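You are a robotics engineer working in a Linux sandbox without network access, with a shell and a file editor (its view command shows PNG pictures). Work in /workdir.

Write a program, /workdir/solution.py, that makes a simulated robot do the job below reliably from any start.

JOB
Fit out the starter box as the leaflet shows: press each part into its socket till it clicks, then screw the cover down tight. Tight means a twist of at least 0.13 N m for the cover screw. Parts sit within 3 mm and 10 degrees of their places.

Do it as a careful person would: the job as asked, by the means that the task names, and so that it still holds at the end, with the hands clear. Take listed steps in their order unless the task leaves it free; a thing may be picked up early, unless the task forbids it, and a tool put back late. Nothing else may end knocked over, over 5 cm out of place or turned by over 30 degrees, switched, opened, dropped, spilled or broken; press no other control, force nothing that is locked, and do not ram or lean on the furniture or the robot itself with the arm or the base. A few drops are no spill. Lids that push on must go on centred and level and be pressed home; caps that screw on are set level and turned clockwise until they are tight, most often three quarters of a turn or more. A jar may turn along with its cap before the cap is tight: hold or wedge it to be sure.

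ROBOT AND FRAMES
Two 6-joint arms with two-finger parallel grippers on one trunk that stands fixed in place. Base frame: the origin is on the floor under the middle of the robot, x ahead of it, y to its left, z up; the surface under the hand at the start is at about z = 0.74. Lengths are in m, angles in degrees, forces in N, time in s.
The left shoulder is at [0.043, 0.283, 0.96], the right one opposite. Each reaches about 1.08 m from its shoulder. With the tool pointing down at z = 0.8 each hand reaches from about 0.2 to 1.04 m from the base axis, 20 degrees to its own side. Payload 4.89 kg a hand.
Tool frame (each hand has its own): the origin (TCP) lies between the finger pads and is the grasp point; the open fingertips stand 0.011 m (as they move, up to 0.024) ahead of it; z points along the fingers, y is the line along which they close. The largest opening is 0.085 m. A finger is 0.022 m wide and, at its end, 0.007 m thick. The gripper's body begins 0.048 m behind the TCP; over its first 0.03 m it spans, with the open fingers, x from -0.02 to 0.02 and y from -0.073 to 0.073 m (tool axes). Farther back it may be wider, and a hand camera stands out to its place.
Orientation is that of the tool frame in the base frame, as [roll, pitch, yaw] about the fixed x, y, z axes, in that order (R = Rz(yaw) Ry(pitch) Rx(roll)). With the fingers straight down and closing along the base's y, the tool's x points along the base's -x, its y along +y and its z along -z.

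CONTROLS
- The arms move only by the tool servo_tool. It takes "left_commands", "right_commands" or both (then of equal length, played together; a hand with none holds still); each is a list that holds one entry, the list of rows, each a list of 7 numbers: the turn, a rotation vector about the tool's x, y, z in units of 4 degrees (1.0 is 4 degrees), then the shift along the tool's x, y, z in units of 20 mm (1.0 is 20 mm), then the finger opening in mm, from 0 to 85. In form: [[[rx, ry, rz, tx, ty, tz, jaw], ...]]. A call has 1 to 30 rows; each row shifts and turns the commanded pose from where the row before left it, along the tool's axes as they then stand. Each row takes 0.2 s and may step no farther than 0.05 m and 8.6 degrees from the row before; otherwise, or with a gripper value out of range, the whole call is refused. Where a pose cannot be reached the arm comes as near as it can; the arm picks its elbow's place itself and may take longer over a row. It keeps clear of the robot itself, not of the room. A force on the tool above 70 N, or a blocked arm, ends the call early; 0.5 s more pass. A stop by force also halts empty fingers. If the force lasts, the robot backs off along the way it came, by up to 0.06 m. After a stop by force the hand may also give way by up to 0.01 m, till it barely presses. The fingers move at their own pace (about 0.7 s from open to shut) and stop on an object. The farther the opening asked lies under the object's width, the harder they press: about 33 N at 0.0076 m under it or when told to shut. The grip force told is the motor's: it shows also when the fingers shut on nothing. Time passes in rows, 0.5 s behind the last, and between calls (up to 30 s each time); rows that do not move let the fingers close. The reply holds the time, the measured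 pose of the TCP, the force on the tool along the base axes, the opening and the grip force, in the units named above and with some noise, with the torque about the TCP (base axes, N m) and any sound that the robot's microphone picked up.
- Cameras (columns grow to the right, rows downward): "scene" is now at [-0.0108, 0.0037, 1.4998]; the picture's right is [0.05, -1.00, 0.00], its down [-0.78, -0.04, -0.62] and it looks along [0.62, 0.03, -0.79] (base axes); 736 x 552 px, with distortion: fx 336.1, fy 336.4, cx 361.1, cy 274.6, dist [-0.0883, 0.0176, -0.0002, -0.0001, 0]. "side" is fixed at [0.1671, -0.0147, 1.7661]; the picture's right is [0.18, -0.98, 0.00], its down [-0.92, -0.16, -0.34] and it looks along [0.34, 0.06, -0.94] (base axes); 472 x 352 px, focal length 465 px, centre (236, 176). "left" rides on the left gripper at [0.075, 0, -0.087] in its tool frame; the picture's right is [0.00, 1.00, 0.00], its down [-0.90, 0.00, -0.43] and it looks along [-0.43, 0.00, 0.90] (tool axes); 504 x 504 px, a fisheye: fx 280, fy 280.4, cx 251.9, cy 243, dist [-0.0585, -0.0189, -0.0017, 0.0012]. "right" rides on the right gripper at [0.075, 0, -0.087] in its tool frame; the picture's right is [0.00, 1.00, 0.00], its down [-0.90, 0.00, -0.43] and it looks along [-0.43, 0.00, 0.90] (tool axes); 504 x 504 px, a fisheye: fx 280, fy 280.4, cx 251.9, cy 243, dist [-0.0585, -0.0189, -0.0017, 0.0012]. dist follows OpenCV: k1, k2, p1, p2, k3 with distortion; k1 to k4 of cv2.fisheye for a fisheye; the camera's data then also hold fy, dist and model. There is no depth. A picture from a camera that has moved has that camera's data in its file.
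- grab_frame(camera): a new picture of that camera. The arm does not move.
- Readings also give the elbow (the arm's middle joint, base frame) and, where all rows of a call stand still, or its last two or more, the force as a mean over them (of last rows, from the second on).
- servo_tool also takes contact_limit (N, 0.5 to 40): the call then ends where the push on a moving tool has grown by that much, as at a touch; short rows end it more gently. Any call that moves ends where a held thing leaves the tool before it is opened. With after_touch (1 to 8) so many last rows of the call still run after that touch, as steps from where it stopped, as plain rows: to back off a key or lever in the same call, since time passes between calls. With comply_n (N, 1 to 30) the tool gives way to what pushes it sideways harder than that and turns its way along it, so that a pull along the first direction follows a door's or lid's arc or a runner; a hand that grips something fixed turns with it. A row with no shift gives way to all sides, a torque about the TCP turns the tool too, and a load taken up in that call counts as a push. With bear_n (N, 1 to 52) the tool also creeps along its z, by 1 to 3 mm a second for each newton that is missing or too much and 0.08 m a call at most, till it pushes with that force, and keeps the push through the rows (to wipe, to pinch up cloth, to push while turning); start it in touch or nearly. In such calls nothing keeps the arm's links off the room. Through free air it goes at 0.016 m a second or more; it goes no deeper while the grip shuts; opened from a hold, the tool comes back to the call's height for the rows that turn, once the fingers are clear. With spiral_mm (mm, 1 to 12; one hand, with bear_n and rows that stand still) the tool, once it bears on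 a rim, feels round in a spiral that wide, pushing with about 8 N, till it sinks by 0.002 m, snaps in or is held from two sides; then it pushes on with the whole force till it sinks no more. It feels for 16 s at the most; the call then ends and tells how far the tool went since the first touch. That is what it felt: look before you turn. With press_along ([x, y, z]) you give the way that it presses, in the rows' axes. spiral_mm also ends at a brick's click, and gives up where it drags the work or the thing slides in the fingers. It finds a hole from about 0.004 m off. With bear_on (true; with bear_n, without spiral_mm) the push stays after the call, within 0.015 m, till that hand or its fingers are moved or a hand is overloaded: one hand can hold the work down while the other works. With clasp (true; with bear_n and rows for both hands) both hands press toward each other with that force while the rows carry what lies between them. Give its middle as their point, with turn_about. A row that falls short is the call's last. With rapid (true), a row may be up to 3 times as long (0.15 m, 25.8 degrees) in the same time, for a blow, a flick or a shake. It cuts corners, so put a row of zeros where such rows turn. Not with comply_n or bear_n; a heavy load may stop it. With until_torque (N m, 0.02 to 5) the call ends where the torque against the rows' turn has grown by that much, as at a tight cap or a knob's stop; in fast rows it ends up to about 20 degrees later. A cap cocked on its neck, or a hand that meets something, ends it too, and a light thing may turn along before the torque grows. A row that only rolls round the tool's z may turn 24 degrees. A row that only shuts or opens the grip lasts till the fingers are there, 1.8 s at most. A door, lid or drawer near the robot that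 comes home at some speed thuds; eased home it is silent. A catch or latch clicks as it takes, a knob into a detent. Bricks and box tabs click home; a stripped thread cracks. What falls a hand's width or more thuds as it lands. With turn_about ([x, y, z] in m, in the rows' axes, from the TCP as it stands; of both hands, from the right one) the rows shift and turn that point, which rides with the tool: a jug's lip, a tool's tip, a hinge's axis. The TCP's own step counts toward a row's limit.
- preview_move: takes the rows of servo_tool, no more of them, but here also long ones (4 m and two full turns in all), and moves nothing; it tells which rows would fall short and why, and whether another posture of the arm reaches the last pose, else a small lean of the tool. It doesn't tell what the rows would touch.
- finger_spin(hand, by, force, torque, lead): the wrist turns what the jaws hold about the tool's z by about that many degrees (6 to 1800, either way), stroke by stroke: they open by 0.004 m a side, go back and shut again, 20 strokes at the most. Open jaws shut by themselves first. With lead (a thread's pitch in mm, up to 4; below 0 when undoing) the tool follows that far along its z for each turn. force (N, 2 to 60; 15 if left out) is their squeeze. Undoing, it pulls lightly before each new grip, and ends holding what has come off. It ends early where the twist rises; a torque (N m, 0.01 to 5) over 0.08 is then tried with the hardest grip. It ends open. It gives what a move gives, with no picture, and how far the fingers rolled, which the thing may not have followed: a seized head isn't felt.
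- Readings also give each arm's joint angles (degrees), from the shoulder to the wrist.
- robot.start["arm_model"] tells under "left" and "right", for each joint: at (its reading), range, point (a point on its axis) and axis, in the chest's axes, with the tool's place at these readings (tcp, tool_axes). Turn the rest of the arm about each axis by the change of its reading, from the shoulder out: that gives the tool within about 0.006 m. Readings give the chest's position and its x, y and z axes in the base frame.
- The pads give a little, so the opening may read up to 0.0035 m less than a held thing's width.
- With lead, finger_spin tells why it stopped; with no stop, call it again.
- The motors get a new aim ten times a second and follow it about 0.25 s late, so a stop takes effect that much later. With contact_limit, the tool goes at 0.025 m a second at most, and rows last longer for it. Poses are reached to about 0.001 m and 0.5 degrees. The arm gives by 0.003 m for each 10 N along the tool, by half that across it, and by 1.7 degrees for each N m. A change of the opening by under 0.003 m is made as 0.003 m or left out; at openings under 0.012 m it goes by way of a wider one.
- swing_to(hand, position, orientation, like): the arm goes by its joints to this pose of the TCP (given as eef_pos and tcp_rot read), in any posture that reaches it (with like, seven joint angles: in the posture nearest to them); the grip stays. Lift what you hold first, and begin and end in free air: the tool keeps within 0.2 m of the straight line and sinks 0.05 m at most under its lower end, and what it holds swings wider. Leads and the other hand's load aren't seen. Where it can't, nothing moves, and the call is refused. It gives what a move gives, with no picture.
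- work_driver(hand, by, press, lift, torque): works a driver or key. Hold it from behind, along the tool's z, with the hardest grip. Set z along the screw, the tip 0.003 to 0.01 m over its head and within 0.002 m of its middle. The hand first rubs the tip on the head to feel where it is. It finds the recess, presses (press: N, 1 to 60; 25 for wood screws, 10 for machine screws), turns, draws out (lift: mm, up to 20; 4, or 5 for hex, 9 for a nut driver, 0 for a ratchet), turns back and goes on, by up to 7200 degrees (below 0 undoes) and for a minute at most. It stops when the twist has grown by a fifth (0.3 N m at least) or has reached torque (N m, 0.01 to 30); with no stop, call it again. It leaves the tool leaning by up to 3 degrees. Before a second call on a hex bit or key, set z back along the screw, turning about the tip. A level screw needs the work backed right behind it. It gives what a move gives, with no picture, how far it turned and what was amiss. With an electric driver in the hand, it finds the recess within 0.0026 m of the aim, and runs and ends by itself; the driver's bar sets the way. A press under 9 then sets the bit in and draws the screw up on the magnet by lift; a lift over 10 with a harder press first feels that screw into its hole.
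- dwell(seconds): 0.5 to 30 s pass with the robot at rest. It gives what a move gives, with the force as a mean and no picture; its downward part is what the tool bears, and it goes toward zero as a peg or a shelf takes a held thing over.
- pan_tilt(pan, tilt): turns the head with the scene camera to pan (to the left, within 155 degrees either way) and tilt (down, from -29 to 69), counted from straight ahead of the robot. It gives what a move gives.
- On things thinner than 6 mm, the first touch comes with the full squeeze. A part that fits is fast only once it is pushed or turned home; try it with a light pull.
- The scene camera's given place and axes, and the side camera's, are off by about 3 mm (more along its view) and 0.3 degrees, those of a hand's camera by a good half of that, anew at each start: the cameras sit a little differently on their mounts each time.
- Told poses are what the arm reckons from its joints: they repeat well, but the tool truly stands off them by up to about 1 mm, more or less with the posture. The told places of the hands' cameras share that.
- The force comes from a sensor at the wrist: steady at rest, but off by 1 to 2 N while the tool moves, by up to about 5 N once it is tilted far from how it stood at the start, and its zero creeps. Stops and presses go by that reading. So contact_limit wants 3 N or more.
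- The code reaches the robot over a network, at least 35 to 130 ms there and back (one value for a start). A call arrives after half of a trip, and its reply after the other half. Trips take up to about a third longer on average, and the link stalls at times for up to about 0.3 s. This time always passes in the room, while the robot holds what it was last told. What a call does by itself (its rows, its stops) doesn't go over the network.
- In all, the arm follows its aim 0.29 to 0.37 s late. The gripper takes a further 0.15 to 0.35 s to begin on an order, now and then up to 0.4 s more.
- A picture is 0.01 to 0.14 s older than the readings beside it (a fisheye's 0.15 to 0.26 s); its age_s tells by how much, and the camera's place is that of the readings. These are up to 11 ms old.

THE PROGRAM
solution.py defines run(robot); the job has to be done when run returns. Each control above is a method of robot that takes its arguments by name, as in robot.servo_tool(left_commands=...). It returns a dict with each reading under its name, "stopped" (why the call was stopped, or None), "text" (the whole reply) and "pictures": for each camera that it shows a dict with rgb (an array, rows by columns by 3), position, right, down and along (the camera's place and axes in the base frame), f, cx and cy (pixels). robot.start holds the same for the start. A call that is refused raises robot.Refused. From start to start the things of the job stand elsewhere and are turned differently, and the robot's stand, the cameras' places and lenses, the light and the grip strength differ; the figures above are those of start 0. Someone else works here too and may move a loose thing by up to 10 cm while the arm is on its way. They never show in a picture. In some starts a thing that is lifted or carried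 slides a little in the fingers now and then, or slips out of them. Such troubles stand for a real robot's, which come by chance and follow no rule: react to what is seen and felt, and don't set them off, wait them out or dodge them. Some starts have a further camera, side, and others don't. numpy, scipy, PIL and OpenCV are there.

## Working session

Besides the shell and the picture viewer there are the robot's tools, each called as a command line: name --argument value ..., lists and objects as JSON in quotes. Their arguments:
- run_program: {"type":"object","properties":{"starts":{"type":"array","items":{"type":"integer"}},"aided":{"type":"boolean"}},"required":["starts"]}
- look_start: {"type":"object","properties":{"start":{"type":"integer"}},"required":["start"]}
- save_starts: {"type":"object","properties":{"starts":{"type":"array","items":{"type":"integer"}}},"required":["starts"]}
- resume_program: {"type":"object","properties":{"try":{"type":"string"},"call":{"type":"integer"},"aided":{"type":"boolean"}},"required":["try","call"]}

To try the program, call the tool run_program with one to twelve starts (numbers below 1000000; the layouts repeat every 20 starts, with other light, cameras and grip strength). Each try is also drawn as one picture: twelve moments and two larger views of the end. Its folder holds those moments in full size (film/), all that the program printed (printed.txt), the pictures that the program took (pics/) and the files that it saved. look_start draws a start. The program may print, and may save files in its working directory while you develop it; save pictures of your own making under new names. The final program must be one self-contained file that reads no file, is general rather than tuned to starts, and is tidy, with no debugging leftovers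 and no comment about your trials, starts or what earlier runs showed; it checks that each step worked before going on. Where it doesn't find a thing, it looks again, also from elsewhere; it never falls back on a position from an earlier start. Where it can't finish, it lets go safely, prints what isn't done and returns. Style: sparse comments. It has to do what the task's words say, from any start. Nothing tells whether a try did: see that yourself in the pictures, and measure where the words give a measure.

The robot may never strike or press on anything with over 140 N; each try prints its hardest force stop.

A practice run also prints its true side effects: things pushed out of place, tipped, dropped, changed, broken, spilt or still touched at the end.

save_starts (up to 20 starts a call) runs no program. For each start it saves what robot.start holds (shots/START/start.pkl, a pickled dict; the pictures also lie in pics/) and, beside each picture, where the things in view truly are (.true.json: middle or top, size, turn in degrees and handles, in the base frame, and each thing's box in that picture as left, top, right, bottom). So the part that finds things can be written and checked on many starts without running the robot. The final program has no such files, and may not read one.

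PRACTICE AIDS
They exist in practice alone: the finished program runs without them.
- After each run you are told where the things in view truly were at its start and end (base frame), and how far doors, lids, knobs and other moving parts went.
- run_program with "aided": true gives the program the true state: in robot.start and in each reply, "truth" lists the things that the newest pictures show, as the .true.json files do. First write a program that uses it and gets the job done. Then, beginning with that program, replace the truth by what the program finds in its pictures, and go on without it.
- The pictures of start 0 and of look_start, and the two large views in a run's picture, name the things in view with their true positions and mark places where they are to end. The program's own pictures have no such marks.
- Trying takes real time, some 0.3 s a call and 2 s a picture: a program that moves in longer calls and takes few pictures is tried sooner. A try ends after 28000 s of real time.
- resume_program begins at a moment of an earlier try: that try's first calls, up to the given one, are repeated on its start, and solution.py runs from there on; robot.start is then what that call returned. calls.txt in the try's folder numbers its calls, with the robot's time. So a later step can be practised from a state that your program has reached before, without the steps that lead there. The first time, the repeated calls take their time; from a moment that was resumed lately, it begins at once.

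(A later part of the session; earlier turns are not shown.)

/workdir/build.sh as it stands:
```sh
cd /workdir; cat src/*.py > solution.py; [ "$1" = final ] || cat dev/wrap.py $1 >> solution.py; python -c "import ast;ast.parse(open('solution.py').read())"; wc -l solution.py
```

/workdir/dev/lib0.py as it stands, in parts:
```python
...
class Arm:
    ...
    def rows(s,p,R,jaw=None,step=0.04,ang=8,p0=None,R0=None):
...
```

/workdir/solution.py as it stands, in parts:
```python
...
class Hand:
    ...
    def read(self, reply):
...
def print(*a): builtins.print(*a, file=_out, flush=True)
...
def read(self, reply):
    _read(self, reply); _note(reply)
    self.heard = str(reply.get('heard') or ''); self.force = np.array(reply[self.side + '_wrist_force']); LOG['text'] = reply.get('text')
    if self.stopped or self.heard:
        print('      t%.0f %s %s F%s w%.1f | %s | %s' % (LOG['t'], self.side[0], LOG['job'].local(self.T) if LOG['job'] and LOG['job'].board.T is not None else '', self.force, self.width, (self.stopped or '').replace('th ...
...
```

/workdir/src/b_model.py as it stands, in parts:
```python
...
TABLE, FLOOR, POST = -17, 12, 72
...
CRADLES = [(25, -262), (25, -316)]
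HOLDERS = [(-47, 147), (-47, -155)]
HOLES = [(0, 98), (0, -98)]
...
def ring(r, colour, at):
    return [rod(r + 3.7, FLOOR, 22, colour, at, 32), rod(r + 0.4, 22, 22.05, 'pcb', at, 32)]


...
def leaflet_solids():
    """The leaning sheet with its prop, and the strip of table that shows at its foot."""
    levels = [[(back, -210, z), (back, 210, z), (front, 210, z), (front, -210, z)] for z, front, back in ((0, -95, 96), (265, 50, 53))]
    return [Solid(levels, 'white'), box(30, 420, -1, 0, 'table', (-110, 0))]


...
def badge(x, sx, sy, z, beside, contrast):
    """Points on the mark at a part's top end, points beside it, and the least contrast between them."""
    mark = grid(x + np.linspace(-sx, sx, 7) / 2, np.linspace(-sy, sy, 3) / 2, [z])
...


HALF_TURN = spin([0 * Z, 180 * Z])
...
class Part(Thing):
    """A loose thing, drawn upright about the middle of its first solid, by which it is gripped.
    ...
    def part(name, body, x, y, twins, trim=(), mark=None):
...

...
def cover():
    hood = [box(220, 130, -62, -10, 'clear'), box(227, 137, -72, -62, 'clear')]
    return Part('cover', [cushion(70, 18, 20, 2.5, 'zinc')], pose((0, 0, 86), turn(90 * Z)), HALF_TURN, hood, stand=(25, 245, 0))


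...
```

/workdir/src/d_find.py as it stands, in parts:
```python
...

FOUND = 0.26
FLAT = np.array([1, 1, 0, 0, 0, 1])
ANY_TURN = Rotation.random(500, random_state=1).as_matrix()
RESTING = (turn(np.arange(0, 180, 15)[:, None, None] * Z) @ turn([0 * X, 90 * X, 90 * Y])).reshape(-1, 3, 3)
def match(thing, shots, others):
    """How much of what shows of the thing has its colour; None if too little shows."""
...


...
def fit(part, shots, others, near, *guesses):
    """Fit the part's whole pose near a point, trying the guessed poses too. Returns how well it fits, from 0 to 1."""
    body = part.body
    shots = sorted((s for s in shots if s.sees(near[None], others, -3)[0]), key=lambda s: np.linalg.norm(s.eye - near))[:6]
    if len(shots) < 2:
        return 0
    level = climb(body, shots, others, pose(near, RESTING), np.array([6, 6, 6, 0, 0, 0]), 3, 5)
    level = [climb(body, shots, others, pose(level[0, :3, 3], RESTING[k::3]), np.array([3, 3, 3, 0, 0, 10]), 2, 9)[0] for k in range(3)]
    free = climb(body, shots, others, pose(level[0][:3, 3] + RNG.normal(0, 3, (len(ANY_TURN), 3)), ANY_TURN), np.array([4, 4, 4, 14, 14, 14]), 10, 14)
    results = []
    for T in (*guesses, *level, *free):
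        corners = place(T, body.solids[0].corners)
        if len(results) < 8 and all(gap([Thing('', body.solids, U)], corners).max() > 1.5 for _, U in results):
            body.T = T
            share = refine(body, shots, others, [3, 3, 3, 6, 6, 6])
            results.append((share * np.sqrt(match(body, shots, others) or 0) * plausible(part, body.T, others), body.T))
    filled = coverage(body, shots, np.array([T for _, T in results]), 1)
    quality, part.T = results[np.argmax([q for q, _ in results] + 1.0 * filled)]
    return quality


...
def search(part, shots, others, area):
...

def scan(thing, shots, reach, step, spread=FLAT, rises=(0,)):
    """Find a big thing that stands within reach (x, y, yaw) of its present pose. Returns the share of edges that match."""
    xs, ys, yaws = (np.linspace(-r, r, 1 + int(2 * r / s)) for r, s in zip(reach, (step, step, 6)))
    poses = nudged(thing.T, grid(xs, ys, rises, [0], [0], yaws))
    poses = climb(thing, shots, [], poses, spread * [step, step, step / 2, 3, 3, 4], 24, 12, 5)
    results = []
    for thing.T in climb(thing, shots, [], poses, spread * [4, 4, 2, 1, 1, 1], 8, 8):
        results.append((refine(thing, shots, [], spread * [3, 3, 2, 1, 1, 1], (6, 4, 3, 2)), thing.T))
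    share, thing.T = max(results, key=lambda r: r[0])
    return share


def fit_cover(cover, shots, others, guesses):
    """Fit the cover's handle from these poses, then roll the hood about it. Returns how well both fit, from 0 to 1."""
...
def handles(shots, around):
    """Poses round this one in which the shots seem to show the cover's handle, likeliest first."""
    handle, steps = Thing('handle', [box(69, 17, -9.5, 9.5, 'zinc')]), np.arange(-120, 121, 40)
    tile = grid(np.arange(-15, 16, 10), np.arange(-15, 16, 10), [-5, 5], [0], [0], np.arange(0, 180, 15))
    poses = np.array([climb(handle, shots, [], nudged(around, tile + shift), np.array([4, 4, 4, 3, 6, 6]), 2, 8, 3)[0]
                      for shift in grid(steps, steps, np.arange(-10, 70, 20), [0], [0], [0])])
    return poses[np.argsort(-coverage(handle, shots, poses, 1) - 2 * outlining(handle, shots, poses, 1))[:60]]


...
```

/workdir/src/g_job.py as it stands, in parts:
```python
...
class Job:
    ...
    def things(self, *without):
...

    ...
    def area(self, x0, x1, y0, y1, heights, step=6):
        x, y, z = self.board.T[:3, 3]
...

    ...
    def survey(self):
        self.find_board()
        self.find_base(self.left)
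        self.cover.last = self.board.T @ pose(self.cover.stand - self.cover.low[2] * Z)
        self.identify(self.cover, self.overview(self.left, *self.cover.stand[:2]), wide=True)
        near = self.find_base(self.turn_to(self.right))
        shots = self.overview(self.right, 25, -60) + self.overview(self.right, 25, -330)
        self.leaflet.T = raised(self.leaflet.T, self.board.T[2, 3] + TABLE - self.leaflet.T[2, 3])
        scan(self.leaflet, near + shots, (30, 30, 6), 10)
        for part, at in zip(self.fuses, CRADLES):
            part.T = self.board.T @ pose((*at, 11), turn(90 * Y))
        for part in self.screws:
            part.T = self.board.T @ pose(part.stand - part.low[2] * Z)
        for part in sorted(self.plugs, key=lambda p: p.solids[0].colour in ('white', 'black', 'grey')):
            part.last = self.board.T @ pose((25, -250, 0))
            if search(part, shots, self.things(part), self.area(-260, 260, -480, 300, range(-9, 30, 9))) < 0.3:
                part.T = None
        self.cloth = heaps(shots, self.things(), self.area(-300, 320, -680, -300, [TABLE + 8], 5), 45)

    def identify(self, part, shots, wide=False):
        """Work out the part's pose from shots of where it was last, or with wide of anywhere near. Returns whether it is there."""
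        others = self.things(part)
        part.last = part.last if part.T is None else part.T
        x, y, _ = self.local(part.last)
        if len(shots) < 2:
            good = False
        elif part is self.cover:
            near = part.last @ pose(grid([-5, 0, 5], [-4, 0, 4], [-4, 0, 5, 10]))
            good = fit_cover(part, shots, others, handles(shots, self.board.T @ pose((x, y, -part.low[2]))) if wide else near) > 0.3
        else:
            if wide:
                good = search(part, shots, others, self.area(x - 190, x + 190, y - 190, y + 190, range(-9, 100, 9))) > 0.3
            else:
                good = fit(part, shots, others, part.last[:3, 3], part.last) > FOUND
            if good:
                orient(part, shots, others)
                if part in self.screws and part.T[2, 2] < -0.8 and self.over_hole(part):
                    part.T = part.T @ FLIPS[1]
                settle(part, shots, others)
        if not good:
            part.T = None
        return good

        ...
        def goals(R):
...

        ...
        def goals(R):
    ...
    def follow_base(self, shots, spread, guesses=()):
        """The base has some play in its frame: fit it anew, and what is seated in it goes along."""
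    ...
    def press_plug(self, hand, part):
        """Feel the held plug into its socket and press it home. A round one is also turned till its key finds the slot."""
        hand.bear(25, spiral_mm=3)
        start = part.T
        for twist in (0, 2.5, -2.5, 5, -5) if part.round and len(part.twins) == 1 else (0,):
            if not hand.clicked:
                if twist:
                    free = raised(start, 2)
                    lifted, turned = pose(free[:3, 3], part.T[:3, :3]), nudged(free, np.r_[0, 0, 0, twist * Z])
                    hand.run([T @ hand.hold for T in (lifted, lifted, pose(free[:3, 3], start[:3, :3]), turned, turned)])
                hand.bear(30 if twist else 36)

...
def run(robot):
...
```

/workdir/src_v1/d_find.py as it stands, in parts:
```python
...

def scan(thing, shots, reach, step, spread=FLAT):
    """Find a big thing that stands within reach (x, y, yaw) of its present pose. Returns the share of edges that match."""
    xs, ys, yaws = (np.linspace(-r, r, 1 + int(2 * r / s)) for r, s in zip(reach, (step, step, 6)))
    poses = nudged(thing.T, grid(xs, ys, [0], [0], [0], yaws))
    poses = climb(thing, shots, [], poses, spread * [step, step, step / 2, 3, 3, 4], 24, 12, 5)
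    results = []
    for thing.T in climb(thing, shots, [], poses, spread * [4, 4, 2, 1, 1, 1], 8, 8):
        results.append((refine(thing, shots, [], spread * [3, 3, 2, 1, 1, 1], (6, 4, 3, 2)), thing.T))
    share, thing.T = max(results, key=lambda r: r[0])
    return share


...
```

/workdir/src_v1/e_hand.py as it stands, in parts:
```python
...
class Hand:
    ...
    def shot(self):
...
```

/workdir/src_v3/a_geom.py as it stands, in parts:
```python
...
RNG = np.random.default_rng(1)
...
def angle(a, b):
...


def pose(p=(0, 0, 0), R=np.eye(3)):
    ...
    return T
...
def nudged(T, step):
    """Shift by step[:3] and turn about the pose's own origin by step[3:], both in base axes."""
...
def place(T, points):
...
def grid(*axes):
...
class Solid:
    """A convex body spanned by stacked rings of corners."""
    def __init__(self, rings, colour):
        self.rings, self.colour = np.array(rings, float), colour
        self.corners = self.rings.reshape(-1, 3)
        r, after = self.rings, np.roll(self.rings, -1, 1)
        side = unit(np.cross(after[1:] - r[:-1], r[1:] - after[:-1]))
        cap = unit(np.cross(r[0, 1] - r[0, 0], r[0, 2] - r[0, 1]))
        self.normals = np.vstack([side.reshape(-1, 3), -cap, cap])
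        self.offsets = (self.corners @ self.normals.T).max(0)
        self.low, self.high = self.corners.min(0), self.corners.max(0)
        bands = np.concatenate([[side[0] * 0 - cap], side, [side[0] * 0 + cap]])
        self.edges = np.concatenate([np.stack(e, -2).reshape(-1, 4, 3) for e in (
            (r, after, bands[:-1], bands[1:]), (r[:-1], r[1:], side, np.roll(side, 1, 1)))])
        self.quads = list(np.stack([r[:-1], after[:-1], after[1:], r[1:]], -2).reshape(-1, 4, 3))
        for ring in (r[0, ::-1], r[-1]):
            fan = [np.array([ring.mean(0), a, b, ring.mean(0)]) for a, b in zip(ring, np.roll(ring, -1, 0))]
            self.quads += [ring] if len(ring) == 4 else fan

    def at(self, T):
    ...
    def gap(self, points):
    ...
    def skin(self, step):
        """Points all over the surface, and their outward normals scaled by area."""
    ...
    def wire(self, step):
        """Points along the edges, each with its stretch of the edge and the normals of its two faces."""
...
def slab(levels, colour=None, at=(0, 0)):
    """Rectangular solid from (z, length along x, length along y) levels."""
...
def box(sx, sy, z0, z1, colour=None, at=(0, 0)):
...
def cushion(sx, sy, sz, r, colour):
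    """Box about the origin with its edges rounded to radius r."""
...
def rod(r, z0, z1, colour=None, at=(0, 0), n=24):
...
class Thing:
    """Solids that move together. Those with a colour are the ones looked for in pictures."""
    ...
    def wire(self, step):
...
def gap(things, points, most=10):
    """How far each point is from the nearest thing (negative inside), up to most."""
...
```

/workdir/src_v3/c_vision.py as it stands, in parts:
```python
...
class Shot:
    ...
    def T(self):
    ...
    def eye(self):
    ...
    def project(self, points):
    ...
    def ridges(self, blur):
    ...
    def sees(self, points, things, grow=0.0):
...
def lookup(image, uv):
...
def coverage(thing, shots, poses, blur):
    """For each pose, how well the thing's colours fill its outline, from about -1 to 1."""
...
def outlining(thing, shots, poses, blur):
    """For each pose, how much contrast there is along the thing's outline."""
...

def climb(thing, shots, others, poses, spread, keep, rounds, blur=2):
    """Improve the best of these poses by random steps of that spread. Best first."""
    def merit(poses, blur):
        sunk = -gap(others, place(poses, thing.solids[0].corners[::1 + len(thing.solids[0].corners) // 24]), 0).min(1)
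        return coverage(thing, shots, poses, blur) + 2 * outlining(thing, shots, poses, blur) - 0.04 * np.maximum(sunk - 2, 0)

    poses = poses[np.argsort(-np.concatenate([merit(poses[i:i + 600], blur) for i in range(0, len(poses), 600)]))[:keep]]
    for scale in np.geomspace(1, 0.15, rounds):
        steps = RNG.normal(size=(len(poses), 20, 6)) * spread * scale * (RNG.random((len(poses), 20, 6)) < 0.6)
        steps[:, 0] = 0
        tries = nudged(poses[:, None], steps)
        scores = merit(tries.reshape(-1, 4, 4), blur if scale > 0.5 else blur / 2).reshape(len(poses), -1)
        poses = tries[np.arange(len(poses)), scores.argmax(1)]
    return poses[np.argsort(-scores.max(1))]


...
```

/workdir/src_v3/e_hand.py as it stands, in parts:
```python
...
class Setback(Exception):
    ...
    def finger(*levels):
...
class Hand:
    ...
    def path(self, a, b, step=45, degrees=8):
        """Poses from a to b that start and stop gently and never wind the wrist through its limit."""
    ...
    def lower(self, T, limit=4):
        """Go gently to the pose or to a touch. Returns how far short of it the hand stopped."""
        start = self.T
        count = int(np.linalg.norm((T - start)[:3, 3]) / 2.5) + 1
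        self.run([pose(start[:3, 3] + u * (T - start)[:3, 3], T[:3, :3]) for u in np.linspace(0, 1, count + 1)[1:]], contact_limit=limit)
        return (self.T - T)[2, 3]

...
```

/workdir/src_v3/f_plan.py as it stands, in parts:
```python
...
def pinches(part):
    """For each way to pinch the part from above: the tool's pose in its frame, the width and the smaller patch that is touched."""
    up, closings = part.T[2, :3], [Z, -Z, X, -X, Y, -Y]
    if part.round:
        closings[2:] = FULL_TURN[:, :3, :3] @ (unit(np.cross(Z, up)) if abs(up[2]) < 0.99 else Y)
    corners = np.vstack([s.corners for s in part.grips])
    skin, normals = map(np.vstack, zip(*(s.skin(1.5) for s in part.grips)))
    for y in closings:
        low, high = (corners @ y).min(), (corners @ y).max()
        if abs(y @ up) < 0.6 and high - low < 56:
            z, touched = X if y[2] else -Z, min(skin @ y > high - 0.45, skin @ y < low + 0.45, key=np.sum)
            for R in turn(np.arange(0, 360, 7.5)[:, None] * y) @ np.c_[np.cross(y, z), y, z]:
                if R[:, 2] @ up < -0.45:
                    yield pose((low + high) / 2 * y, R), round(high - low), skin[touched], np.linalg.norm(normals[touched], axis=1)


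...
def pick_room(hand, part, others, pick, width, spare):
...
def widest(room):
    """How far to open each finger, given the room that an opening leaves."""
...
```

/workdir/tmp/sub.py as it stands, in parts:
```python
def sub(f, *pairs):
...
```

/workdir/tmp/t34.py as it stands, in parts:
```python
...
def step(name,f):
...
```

```bash
cd /workdir && bash build.sh final && awk 'length>120{c++} END{print c}' solution.py && awk 'length>120{print FILENAME":"FNR": "length}' src/*.py | wc -l; python -m pyflakes solution.py 2>&1 | head; python - <<'E'
import re,collections
s=open('/workdir/solution.py').read()
names=re.findall(r'^\s*def (\w+)',s,re.M)+re.findall(r'^([A-Z_]+)\b',s,re.M)+re.findall(r'self\.(\w+)',s)
w=collections.Counter(re.findall(r'\w+',s))
print([n for n in set(names) if w[n]<2])
E
awk 'length>120{print FILENAME":"FNR":"$0}' src/*.py
```

```text
1559 solution.py
44
44
python3.13: No module named pyflakes
[]
src/a_geom.py:130:    return Solid([np.c_[corners + r * np.cos(b) * np.c_[np.cos(a), np.sin(a)], [np.sign(b) * (sz / 2 - r) + r * np.sin(b)] * 12]
src/a_geom.py:151:        self.low, self.high, self.size = self.corners.min(0), self.corners.max(0), np.linalg.norm(self.corners, axis=1).max()
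src/b_model.py:23:        solids += [box(3, 220, FLOOR, 22, 'white', (63.5 * side, 0)), box(130, 3, FLOOR, 22, 'white', (0, 108.5 * side))]
src/b_model.py:31:    return solids + [box(38.3, 28.6, FLOOR, 21, 'grey', (28, -38))] + ring(17, 'white', (30, 64)) + ring(20, 'grey', (30, 10))
src/b_model.py:35:    solids = [box(240, 700, TABLE, 0, 'wood', (25, 0)), box(900, 1500, TABLE - 30, TABLE, at=(50, 0)), box(144, 234, 0, 6)]
src/b_model.py:43:    levels = [[(back, -210, z), (back, 210, z), (front, 210, z), (front, -210, z)] for z, front, back in ((0, -95, 96), (265, 50, 53))]
src/b_model.py:101:            part('air switch', switch, 30, 10, keyed, [nipple], badge(0, 3, 3, 14, [(0, 9), (0, -9), (9, 0), (-9, 0)], 0.4)),
src/b_model.py:105:            part('surge module', plug(36, 18, 42, 'blue'), 30, -74, HALF_TURN, mark=badge(0, 6, 7, 21, [(12, 0), (-12, 0)], 0.3))]
src/b_model.py:110:    return Part('cover', [cushion(70, 18, 20, 2.5, 'zinc')], pose((0, 0, 86), turn(90 * Z)), HALF_TURN, hood, stand=(25, 245, 0))
src/b_model.py:115:    return [Part('screw', [knob], pose((*hole, 90)), FULL_TURN, [shaft], stand=(*holder, 2)) for hole, holder in zip(HOLES, HOLDERS)]
src/c_vision.py:91:            slope = np.sqrt(sum((cv2.Sobel(self.rgb * self.camera.gain, -1, dx, 1 - dx) ** 2).sum(2) for dx in (0, 1))) / 8
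src/c_vision.py:139:        values, lengths = lookup(shot.ridges(blur), shot.project(points.astype(np.float32))), np.linalg.norm(wire[k, 1], axis=1)
src/c_vision.py:148:        return coverage(thing, shots, poses, blur) + 2 * outlining(thing, shots, poses, blur) - 0.04 * np.maximum(sunk - 2, 0)
src/c_vision.py:150:    poses = poses[np.argsort(-np.concatenate([merit(poses[i:i + 600], blur) for i in range(0, len(poses), 600)]))[:keep]]
src/d_find.py:35:    shots = sorted((s for s in shots if s.sees(near[None], others, -3)[0]), key=lambda s: np.linalg.norm(s.eye - near))[:6]
src/d_find.py:39:    level = [climb(body, shots, others, pose(level[0, :3, 3], RESTING[k::3]), np.array([3, 3, 3, 0, 0, 10]), 2, 9)[0] for k in range(3)]
src/d_find.py:40:    free = climb(body, shots, others, pose(level[0][:3, 3] + RNG.normal(0, 3, (len(ANY_TURN), 3)), ANY_TURN), np.array([4, 4, 4, 14, 14, 14]), 10, 14)
src/d_find.py:85:    """Find a big thing that stands within reach (x, y, yaw) of its present pose. Returns the share of edges that match."""
src/d_find.py:171:    covered = cv2.morphologyEx(cv2.morphologyEx(covered, cv2.MORPH_CLOSE, np.ones((3, 3))), cv2.MORPH_OPEN, np.ones((5, 5)))
src/e_hand.py:30:        return Solid([[(x, inner, end - back), (x, inner + thick, end - back), (-x, inner + thick, end - back), (-x, inner, end - back)]
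src/e_hand.py:35:        box(40, 2 * inner + 26, -48, end - 38), slab([(-95, 40, 128 + inner / 2), (-48, 40, 128 + inner / 2), (end - 48, 28, 2 * inner + 62)]),
src/e_hand.py:45:        points = solid.corners if rough else np.vstack([solid.corners, solid.skin(step)[0], solid.wire(step * 0.8)[:, 0]])
src/e_hand.py:97:        return np.minimum((gap(things, place(T, points), most + 8) - margin).min(-1), gap(things, joints, most + 70).min(-1) - 70).clip(None, most)
src/e_hand.py:108:            excess = max(np.linalg.norm(np.diff(p, axis=0), axis=1).max() / step, angle(poses[1:], poses[:-1]).max() / degrees)
src/e_hand.py:119:                rows.append(np.r_[Rotation.from_matrix(step[:3, :3]).as_rotvec(degrees=True) / 4, step[:3, 3] / 20, self.jaw].tolist())
src/e_hand.py:147:        self.run([pose(start[:3, 3] + u * (T - start)[:3, 3], T[:3, :3]) for u in np.linspace(0, 1, count + 1)[1:]], contact_limit=limit)
src/f_plan.py:15:    """For each way to pinch the part from above: the tool's pose in its frame, the width and the smaller patch that is touched."""
src/f_plan.py:27:                    yield pose((low + high) / 2 * y, R), round(high - low), skin[touched], np.linalg.norm(normals[touched], axis=1)
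src/f_plan.py:64:    """The best move, or None. goals(R) gives places for the part, and their merits, if the tool's axes in its frame are R."""
src/g_job.py:17:        self.leaflet, self.trunk = Thing('leaflet', leaflet_solids()), Thing('trunk', [box(400, 500, 0, 1300)], np.eye(4))
src/g_job.py:79:        return self.look_from(hand, [(x, y + 100, 250, -90, 0), (x + 65, y, 250, 0, 0), (x - 135, y, 250, 0, 0), (x, y - 100, 250, 90, 0)])
src/g_job.py:82:        return self.look_from(hand, [(0, -30, 190, 90, 0), (-110, 0, 170, 0, -20), (0, 0, 190, 0, 25), (0, 40, 190, -90, 0)])
src/g_job.py:157:        """Work out the part's pose from shots of where it was last, or with wide of anywhere near. Returns whether it is there."""
src/g_job.py:165:            good = fit_cover(part, shots, others, handles(shots, self.board.T @ pose((x, y, -part.low[2]))) if wide else near) > 0.3
src/g_job.py:168:                good = search(part, shots, others, self.area(x - 190, x + 190, y - 190, y + 190, range(-9, 100, 9))) > 0.3
src/g_job.py:182:        holes = np.vstack([place(self.board.T, [(*at, 0) for at in HOLDERS]), place(self.base.T, [(*at, 0) for at in HOLES])])
src/g_job.py:200:        """Look for a part that is not where it was: round there first, then all over the bench, then again from elsewhere."""
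src/g_job.py:211:        """Get the part's exact pose, and check that its neighbours are still in their places. Returns the hand for it."""
src/g_job.py:233:        return np.linalg.norm(off[:2]) < (6 if part in self.screws else 3.5) and -9 < off[2] < above and angle(seats, part.T).min() < 14
src/g_job.py:247:        """Places to put the part down: upright on its stand or the free table if that can be done, else lying across the robot."""
src/g_job.py:294:        opening = move.width + 2 * widest(lambda s: pick_room(hand, part, self.things(part, *self.cloth), pick, move.width, s))
src/g_job.py:377:        self.follow_base(shots, [2, 2, 2, 1, 1, 1], nudged(probe.T, RNG.normal(size=(16, 6)) * np.linspace(0, 1.2, 16)[:, None]))
src/g_job.py:411:        """Feel the held plug into its socket and press it home. A round one is also turned till its key finds the slot."""
src/g_job.py:419:                    hand.run([T @ hand.hold for T in (lifted, lifted, pose(free[:3, 3], start[:3, :3]), turned, turned)])
```

```bash
cd /workdir/src && python - <<'E'
import sys; sys.path.insert(0,'../tmp')
from sub import sub
sub('a_geom.py',
'''    return Solid([np.c_[corners + r * np.cos(b) * np.c_[np.cos(a), np.sin(a)], [np.sign(b) * (sz / 2 - r) + r * np.sin(b)] * 12]
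''','''    outward = np.c_[np.cos(a), np.sin(a)]
    return Solid([np.c_[corners + r * np.cos(b) * outward, [np.sign(b) * (sz / 2 - r) + r * np.sin(b)] * 12]
''',
'''        self.low, self.high, self.size = self.corners.min(0), self.corners.max(0), np.linalg.norm(self.corners, axis=1).max()
''','''        self.low, self.high = self.corners.min(0), self.corners.max(0)
        self.size = np.linalg.norm(self.corners, axis=1).max()
''')
sub('b_model.py',
'''        solids += [box(3, 220, FLOOR, 22, 'white', (63.5 * side, 0)), box(130, 3, FLOOR, 22, 'white', (0, 108.5 * side))]
''','''        solids += [box(3, 220, FLOOR, 22, 'white', (63.5 * side, 0)),
                   box(130, 3, FLOOR, 22, 'white', (0, 108.5 * side))]
''',
'''    return solids + [box(38.3, 28.6, FLOOR, 21, 'grey', (28, -38))] + ring(17, 'white', (30, 64)) + ring(20, 'grey', (30, 10))
''','''    solids += [box(38.3, 28.6, FLOOR, 21, 'grey', (28, -38))]
    return solids + ring(17, 'white', (30, 64)) + ring(20, 'grey', (30, 10))
''',
'''    solids = [box(240, 700, TABLE, 0, 'wood', (25, 0)), box(900, 1500, TABLE - 30, TABLE, at=(50, 0)), box(144, 234, 0, 6)]
    solids += [box(900, 50, TABLE, 900, at=(50, -725)), box(50, 1500, TABLE, 900, at=(465, 0))]
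    solids += [rod(7.5, 0, 15, None, at, 12) for at in HOLDERS]
    return solids + [box(6, 20, 0, 9, at=(x + dx, y)) for dx in (-17, 17) for x, y in CRADLES]
''','''    board, frame = box(240, 700, TABLE, 0, 'wood', (25, 0)), box(144, 234, 0, 6)
    table = box(900, 1500, TABLE - 30, TABLE, at=(50, 0))
    walls = [box(900, 50, TABLE, 900, at=(50, -725)), box(50, 1500, TABLE, 900, at=(465, 0))]
    holders = [rod(7.5, 0, 15, None, at, 12) for at in HOLDERS]
    cradles = [box(6, 20, 0, 9, at=(x + dx, y)) for dx in (-17, 17) for x, y in CRADLES]
    return [board, table, frame, *walls, *holders, *cradles]
''',
'''(front, -210, z)] for z, front, back in ((0, -95, 96), (265, 50, 53))]
''','''(front, -210, z)]
              for z, front, back in ((0, -95, 96), (265, 50, 53))]
''',
'''keyed, [nipple], badge(0, 3, 3, 14,''','''keyed, [nipple],
                 badge(0, 3, 3, 14,''',
'''30, -74, HALF_TURN, mark=badge(''','''30, -74, HALF_TURN,
                 mark=badge(''',
'''    hood = [box(220, 130, -62, -10, 'clear'), box(227, 137, -72, -62, 'clear')]
    return Part('cover', [cushion(70, 18, 20, 2.5, 'zinc')], pose(''','''    handle = cushion(70, 18, 20, 2.5, 'zinc')
    hood = [box(220, 130, -62, -10, 'clear'), box(227, 137, -72, -62, 'clear')]
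    return Part('cover', [handle], pose(''',
'''stand=(*holder, 2)) for hole, holder''','''stand=(*holder, 2))
            for hole, holder''')
sub('c_vision.py',
'''            slope = np.sqrt(sum((cv2.Sobel(self.rgb * self.camera.gain, -1, dx, 1 - dx) ** 2).sum(2) for dx in (0, 1))) / 8
''','''            rgb = self.rgb * self.camera.gain
            slope = np.sqrt(sum((cv2.Sobel(rgb, -1, dx, 1 - dx) ** 2).sum(2) for dx in (0, 1))) / 8
''',
'''        values, lengths = lookup(shot.ridges(blur), shot.project(points.astype(np.float32))), np.linalg.norm(wire[k, 1], axis=1)
''','''        values = lookup(shot.ridges(blur), shot.project(points.astype(np.float32)))
        lengths = np.linalg.norm(wire[k, 1], axis=1)
''',
'''    def merit(poses, blur):
        sunk = -gap(others, place(poses, thing.solids[0].corners[::1 + len(thing.solids[0].corners) // 24]), 0).min(1)
        return coverage(thing, shots, poses, blur) + 2 * outlining(thing, shots, poses, blur) - 0.04 * np.maximum(sunk - 2, 0)

    poses = poses[np.argsort(-np.concatenate([merit(poses[i:i + 600], blur) for i in range(0, len(poses), 600)]))[:keep]]
''','''    def merit(poses, blur):
        sunk = -gap(others, place(poses, thing.solids[0].corners[::1 + len(thing.solids[0].corners) // 24]), 0).min(1)
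        return likeness(thing, shots, poses, blur) - 0.04 * np.maximum(sunk - 2, 0)

    scores = np.concatenate([merit(poses[i:i + 600], blur) for i in range(0, len(poses), 600)])
    poses = poses[np.argsort(-scores)[:keep]]
''',
'''def climb(''','''def likeness(thing, shots, poses, blur):
    return coverage(thing, shots, poses, blur) + 2 * outlining(thing, shots, poses, blur)


def climb(''',
'''size=(len(poses), 20, 6)) * spread * scale''','''size=(len(poses), 20, 6)) * spread * scale''')
sub('d_find.py',
'''    shots = sorted((s for s in shots if s.sees(near[None], others, -3)[0]), key=lambda s: np.linalg.norm(s.eye - near))[:6]
''','''    shots = [s for s in shots if s.sees(near[None], others, -3)[0]]
    shots = sorted(shots, key=lambda s: np.linalg.norm(s.eye - near))[:6]
''',
'''    level = climb(body, shots, others, pose(near, RESTING), np.array([6, 6, 6, 0, 0, 0]), 3, 5)
    level = [climb(body, shots, others, pose(level[0, :3, 3], RESTING[k::3]), np.array([3, 3, 3, 0, 0, 10]), 2, 9)[0] for k in range(3)]
    free = climb(body, shots, others, pose(level[0][:3, 3] + RNG.normal(0, 3, (len(ANY_TURN), 3)), ANY_TURN), np.array([4, 4, 4, 14, 14, 14]), 10, 14)
''','''    middle = climb(body, shots, others, pose(near, RESTING), [6, 6, 6, 0, 0, 0], 3, 5)[0, :3, 3]
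    level = [climb(body, shots, others, pose(middle, RESTING[k::3]), [3, 3, 3, 0, 0, 10], 2, 9)[0] for k in range(3)]
    askew = pose(level[0][:3, 3] + RNG.normal(0, 3, (len(ANY_TURN), 3)), ANY_TURN)
    askew = climb(body, shots, others, askew, [4, 4, 4, 14, 14, 14], 10, 14)
''','(*guesses, *level, *free)','(*guesses, *level, *askew)',
'+ 1.0 * filled','+ filled',
'''"""Find a big thing that stands within reach (x, y, yaw) of its present pose. Returns the share of edges that match."""''',
'''"""Find a big thing within reach (x, y, yaw) of its present pose. Returns the share of edges that match."""''',
'''spread=FLAT, rises=(0,)):''','''spread=FLAT):''','grid(xs, ys, rises, [0], [0], yaws)','grid(xs, ys, [0], [0], [0], yaws)',
'''np.array([4, 4, 4, 3, 6, 6]), 2, 8, 3)''','''[4, 4, 4, 3, 6, 6], 2, 8, 3)''',
'''np.argsort(-coverage(handle, shots, poses, 1) - 2 * outlining(handle, shots, poses, 1))''','''np.argsort(-likeness(handle, shots, poses, 1))''',
'''    covered = cv2.morphologyEx(cv2.morphologyEx(covered, cv2.MORPH_CLOSE, np.ones((3, 3))), cv2.MORPH_OPEN, np.ones((5, 5)))
''','''    covered = cv2.morphologyEx(covered, cv2.MORPH_CLOSE, np.ones((3, 3)))
    covered = cv2.morphologyEx(covered, cv2.MORPH_OPEN, np.ones((5, 5)))
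''')
sub('e_hand.py',
'''        return Solid([[(x, inner, end - back), (x, inner + thick, end - back), (-x, inner + thick, end - back), (-x, inner, end - back)]
                      for back, x, thick in levels], None)

    pieces = [finger((6, 11, 7), (0, 11, 7)), finger((20, 11, 15), (6, 11, 13.5)), finger((48, 14, 31), (20, 11, 15))]
    return [piece.at(T) for piece in pieces for T in HALF_TURN] + [
        box(40, 2 * inner + 26, -48, end - 38), slab([(-95, 40, 128 + inner / 2), (-48, 40, 128 + inner / 2), (end - 48, 28, 2 * inner + 62)]),
        rod(40, -240, -95, n=12), box(36, 36, -120, -85, at=(83, 0)), box(30, 44, -124, -87, at=(-42, 0))]
''','''        return Solid([np.array([(x, 0, 0), (x, thick, 0), (-x, thick, 0), (-x, 0, 0)]) + (0, inner, end - back)
                      for back, x, thick in levels], None)

    pieces = [finger((6, 11, 7), (0, 11, 7)), finger((20, 11, 15), (6, 11, 13.5)), finger((48, 14, 31), (20, 11, 15))]
    palm = box(40, 2 * inner + 26, -48, end - 38)
    body = slab([(-95, 40, 128 + inner / 2), (-48, 40, 128 + inner / 2), (end - 48, 28, 2 * inner + 62)])
    wrist = [rod(40, -240, -95, n=12), box(36, 36, -120, -85, at=(83, 0)), box(30, 44, -124, -87, at=(-42, 0))]
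    return [piece.at(T) for piece in pieces for T in HALF_TURN] + [palm, body, *wrist]
''',
'''        points = solid.corners if rough else np.vstack([solid.corners, solid.skin(step)[0], solid.wire(step * 0.8)[:, 0]])
''','''        points = solid.corners
        if not rough:
            points = np.vstack([points, solid.skin(step)[0], solid.wire(step * 0.8)[:, 0]])
''',
'''        return np.minimum((gap(things, place(T, points), most + 8) - margin).min(-1), gap(things, joints, most + 70).min(-1) - 70).clip(None, most)
''','''        return np.minimum((gap(things, place(T, points), most + 8) - margin).min(-1),
                          gap(things, joints, most + 70).min(-1) - 70).clip(None, most)
''',
'''.max() / step, angle(poses[1:]''','''.max() / step,
                         angle(poses[1:]''',
'''                rows.append(np.r_[Rotation.from_matrix(step[:3, :3]).as_rotvec(degrees=True) / 4, step[:3, 3] / 20, self.jaw].tolist())
''','''                turned = Rotation.from_matrix(step[:3, :3]).as_rotvec(degrees=True)
                rows.append(np.r_[turned / 4, step[:3, 3] / 20, self.jaw].tolist())
''',
'''        start = self.T
        count = int(np.linalg.norm((T - start)[:3, 3]) / 2.5) + 1
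        self.run([pose(start[:3, 3] + u * (T - start)[:3, 3], T[:3, :3]) for u in np.linspace(0, 1, count + 1)[1:]], contact_limit=limit)
''','''        count = int(np.linalg.norm((T - self.T)[:3, 3]) / 2.5) + 1
        self.run(pose(np.linspace(self.T[:3, 3], T[:3, 3], count + 1)[1:], T[:3, :3]), contact_limit=limit)
''')
sub('f_plan.py',
'''"""For each way to pinch the part from above: the tool's pose in its frame, the width and the smaller patch that is touched."""''',
'''"""For each pinch from above: the tool's pose in the part's frame, the width and the smaller patch touched."""''',
'''            z, touched = X if y[2] else -Z, min(skin @ y > high - 0.45, skin @ y < low + 0.45, key=np.sum)
''','''            z, touched = X if y[2] else -Z, min(skin @ y > high - 0.45, skin @ y < low + 0.45, key=np.sum)
            areas = np.linalg.norm(normals[touched], axis=1)
''','''skin[touched], np.linalg.norm(normals[touched], axis=1)
''','''skin[touched], areas
''',
'''"""The best move, or None. goals(R) gives places for the part, and their merits, if the tool's axes in its frame are R."""''',
'''"""The best move, or None. goals(R) gives places for the part and their merits, for tool axes R in its frame."""''')
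sub('g_job.py',
'''        self.leaflet, self.trunk = Thing('leaflet', leaflet_solids()), Thing('trunk', [box(400, 500, 0, 1300)], np.eye(4))
''','''        self.leaflet = Thing('leaflet', leaflet_solids())
        self.trunk = Thing('trunk', [box(400, 500, 0, 1300)], np.eye(4))
''',
'''(x + 65, y, 250, 0, 0), (x - 135''','''(x + 65, y, 250, 0, 0),
                                     (x - 135''',
'''(-110, 0, 170, 0, -20), (0, 0, 190''','''(-110, 0, 170, 0, -20),
                                     (0, 0, 190''',
'''"""Work out the part's pose from shots of where it was last, or with wide of anywhere near. Returns whether it is there."""''',
'''"""Fit the part where it was last, or with wide anywhere near. Returns whether it is there."""''',
'''            near = part.last @ pose(grid([-5, 0, 5], [-4, 0, 4], [-4, 0, 5, 10]))
            good = fit_cover(part, shots, others, handles(shots, self.board.T @ pose((x, y, -part.low[2]))) if wide else near) > 0.3
''','''            if wide:
                guesses = handles(shots, self.board.T @ pose((x, y, -part.low[2])))
            else:
                guesses = part.last @ pose(grid([-5, 0, 5], [-4, 0, 4], [-4, 0, 5, 10]))
            good = fit_cover(part, shots, others, guesses) > SURE
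''',
'''                good = search(part, shots, others, self.area(x - 190, x + 190, y - 190, y + 190, range(-9, 100, 9))) > 0.3
''','''                area = self.area(x - 190, x + 190, y - 190, y + 190, range(-9, 100, 9))
                good = search(part, shots, others, area) > SURE
''',
'''range(-9, 30, 9))) < 0.3:''','''range(-9, 30, 9))) < SURE:''',
'''        holes = np.vstack([place(self.board.T, [(*at, 0) for at in HOLDERS]), place(self.base.T, [(*at, 0) for at in HOLES])])
''','''        holes = np.vstack([place(self.board.T, [(*at, 0) for at in HOLDERS]),
                           place(self.base.T, [(*at, 0) for at in HOLES])])
''',
'''"""Look for a part that is not where it was: round there first, then all over the bench, then again from elsewhere."""''',
'''"""Look for a part round where it was, then all over the bench, then again from elsewhere."""''',
'''"""Get the part's exact pose, and check that its neighbours are still in their places. Returns the hand for it."""''',
'''"""Get the part's exact pose, and check that its neighbours have stayed put. Returns the hand for it."""''',
'''        return np.linalg.norm(off[:2]) < (6 if part in self.screws else 3.5) and -9 < off[2] < above and angle(seats, part.T).min() < 14
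''','''        centred = np.linalg.norm(off[:2]) < (6 if part in self.screws else 3.5)
        return centred and -9 < off[2] < above and angle(seats, part.T).min() < 14
''',
'''"""Places to put the part down: upright on its stand or the free table if that can be done, else lying across the robot."""''',
'''"""Places to put the part down: upright on its stand or the free table if possible, else lying crosswise."""''',
'''        opening = move.width + 2 * widest(lambda s: pick_room(hand, part, self.things(part, *self.cloth), pick, move.width, s))
''','''        others = self.things(part, *self.cloth)
        opening = move.width + 2 * widest(lambda spare: pick_room(hand, part, others, pick, move.width, spare))
''',
'''        self.follow_base(shots, [2, 2, 2, 1, 1, 1], nudged(probe.T, RNG.normal(size=(16, 6)) * np.linspace(0, 1.2, 16)[:, None]))
''','''        guesses = nudged(probe.T, RNG.normal(size=(16, 6)) * np.linspace(0, 1.2, 16)[:, None])
        self.follow_base(shots, [2, 2, 2, 1, 1, 1], guesses)
''',
'''"""Feel the held plug into its socket and press it home. A round one is also turned till its key finds the slot."""''',
'''"""Feel the held plug into its socket and press it home. A round one is turned till its key finds the slot."""''',
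'''                    lifted, turned = pose(free[:3, 3], part.T[:3, :3]), nudged(free, np.r_[0, 0, 0, twist * Z])
                    hand.run([T @ hand.hold for T in (lifted, lifted, pose(free[:3, 3], start[:3, :3]), turned, turned)])
''','''                    lifted, turned = pose(free[:3, 3], part.T[:3, :3]), nudged(free, np.r_[0, 0, 0, twist * Z])
                    hand.run([T @ hand.hold for T in (lifted, lifted, free, turned, turned)])
''')
sub('d_find.py','FOUND = 0.26\n','FOUND, SURE = 0.26, 0.3\n')
E
cd .. && awk 'length>120{print FILENAME":"FNR":"$0}' src/*.py; bash build.sh final; grep -n "climb(" solution.py; python - <<'E'
import re
s=open('/workdir/solution.py').read()
print([m.start() for m in re.finditer(r'\S\n\n?# -----',s)], [m.start() for m in re.finditer(r'\n\n\n\n',s)])
E
grep -n -B3 '^# ------' solution.py
```

```text
1597 solution.py
485:def climb(thing, shots, others, poses, spread, keep, rounds, blur=2):
626:    middle = climb(body, shots, others, pose(near, RESTING), [6, 6, 6, 0, 0, 0], 3, 5)[0, :3, 3]
627:    level = [climb(body, shots, others, pose(middle, RESTING[k::3]), [3, 3, 3, 0, 0, 10], 2, 9)[0] for k in range(3)]
629:    askew = climb(body, shots, others, askew, [4, 4, 4, 14, 14, 14], 10, 14)
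677:    poses = climb(thing, shots, [], poses, spread * [step, step, step / 2, 3, 3, 4], 24, 12, 5)
679:    for thing.T in climb(thing, shots, [], poses, spread * [4, 4, 2, 1, 1, 1], 8, 8):
704:    poses = np.array([climb(handle, shots, [], nudged(around, tile + shift), [4, 4, 4, 3, 6, 6], 2, 8, 3)[0]
[14746] []
15-RNG = np.random.default_rng(1)
16-
17-
18:# ---------------------------------------------------------------- geometry
--
210-    return out
211-
212-
213:# ---------------------------------------------------------------- the kit
--
334-    return [Part('screw', [knob], pose((*hole, 90)), FULL_TURN, [shaft], stand=(*holder, 2))
335-            for hole, holder in zip(HOLES, HOLDERS)]
336-
337:# ---------------------------------------------------------------- pictures
--
586-    return shown / whole, right / max(shown, 1e-6)
587-
588-
589:# ---------------------------------------------------------------- finding things
--
769-    return found
770-
771-
772:# ---------------------------------------------------------------- hands
--
949-            raise Setback('it has shifted in the fingers')
950-
951-
952:# ---------------------------------------------------------------- planning a grip
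--
1038-    return max(spare for spare in (2.5, 4, 6, 8) if room(spare) >= min(least, 0.6 * spare) - 0.3)
1039-
1040-
1041:# ---------------------------------------------------------------- the job
```

```bash
cd /workdir && (echo; cat src/c_vision.py) > /tmp/c && mv /tmp/c src/c_vision.py && bash build.sh
```

```text
1687 solution.py
```

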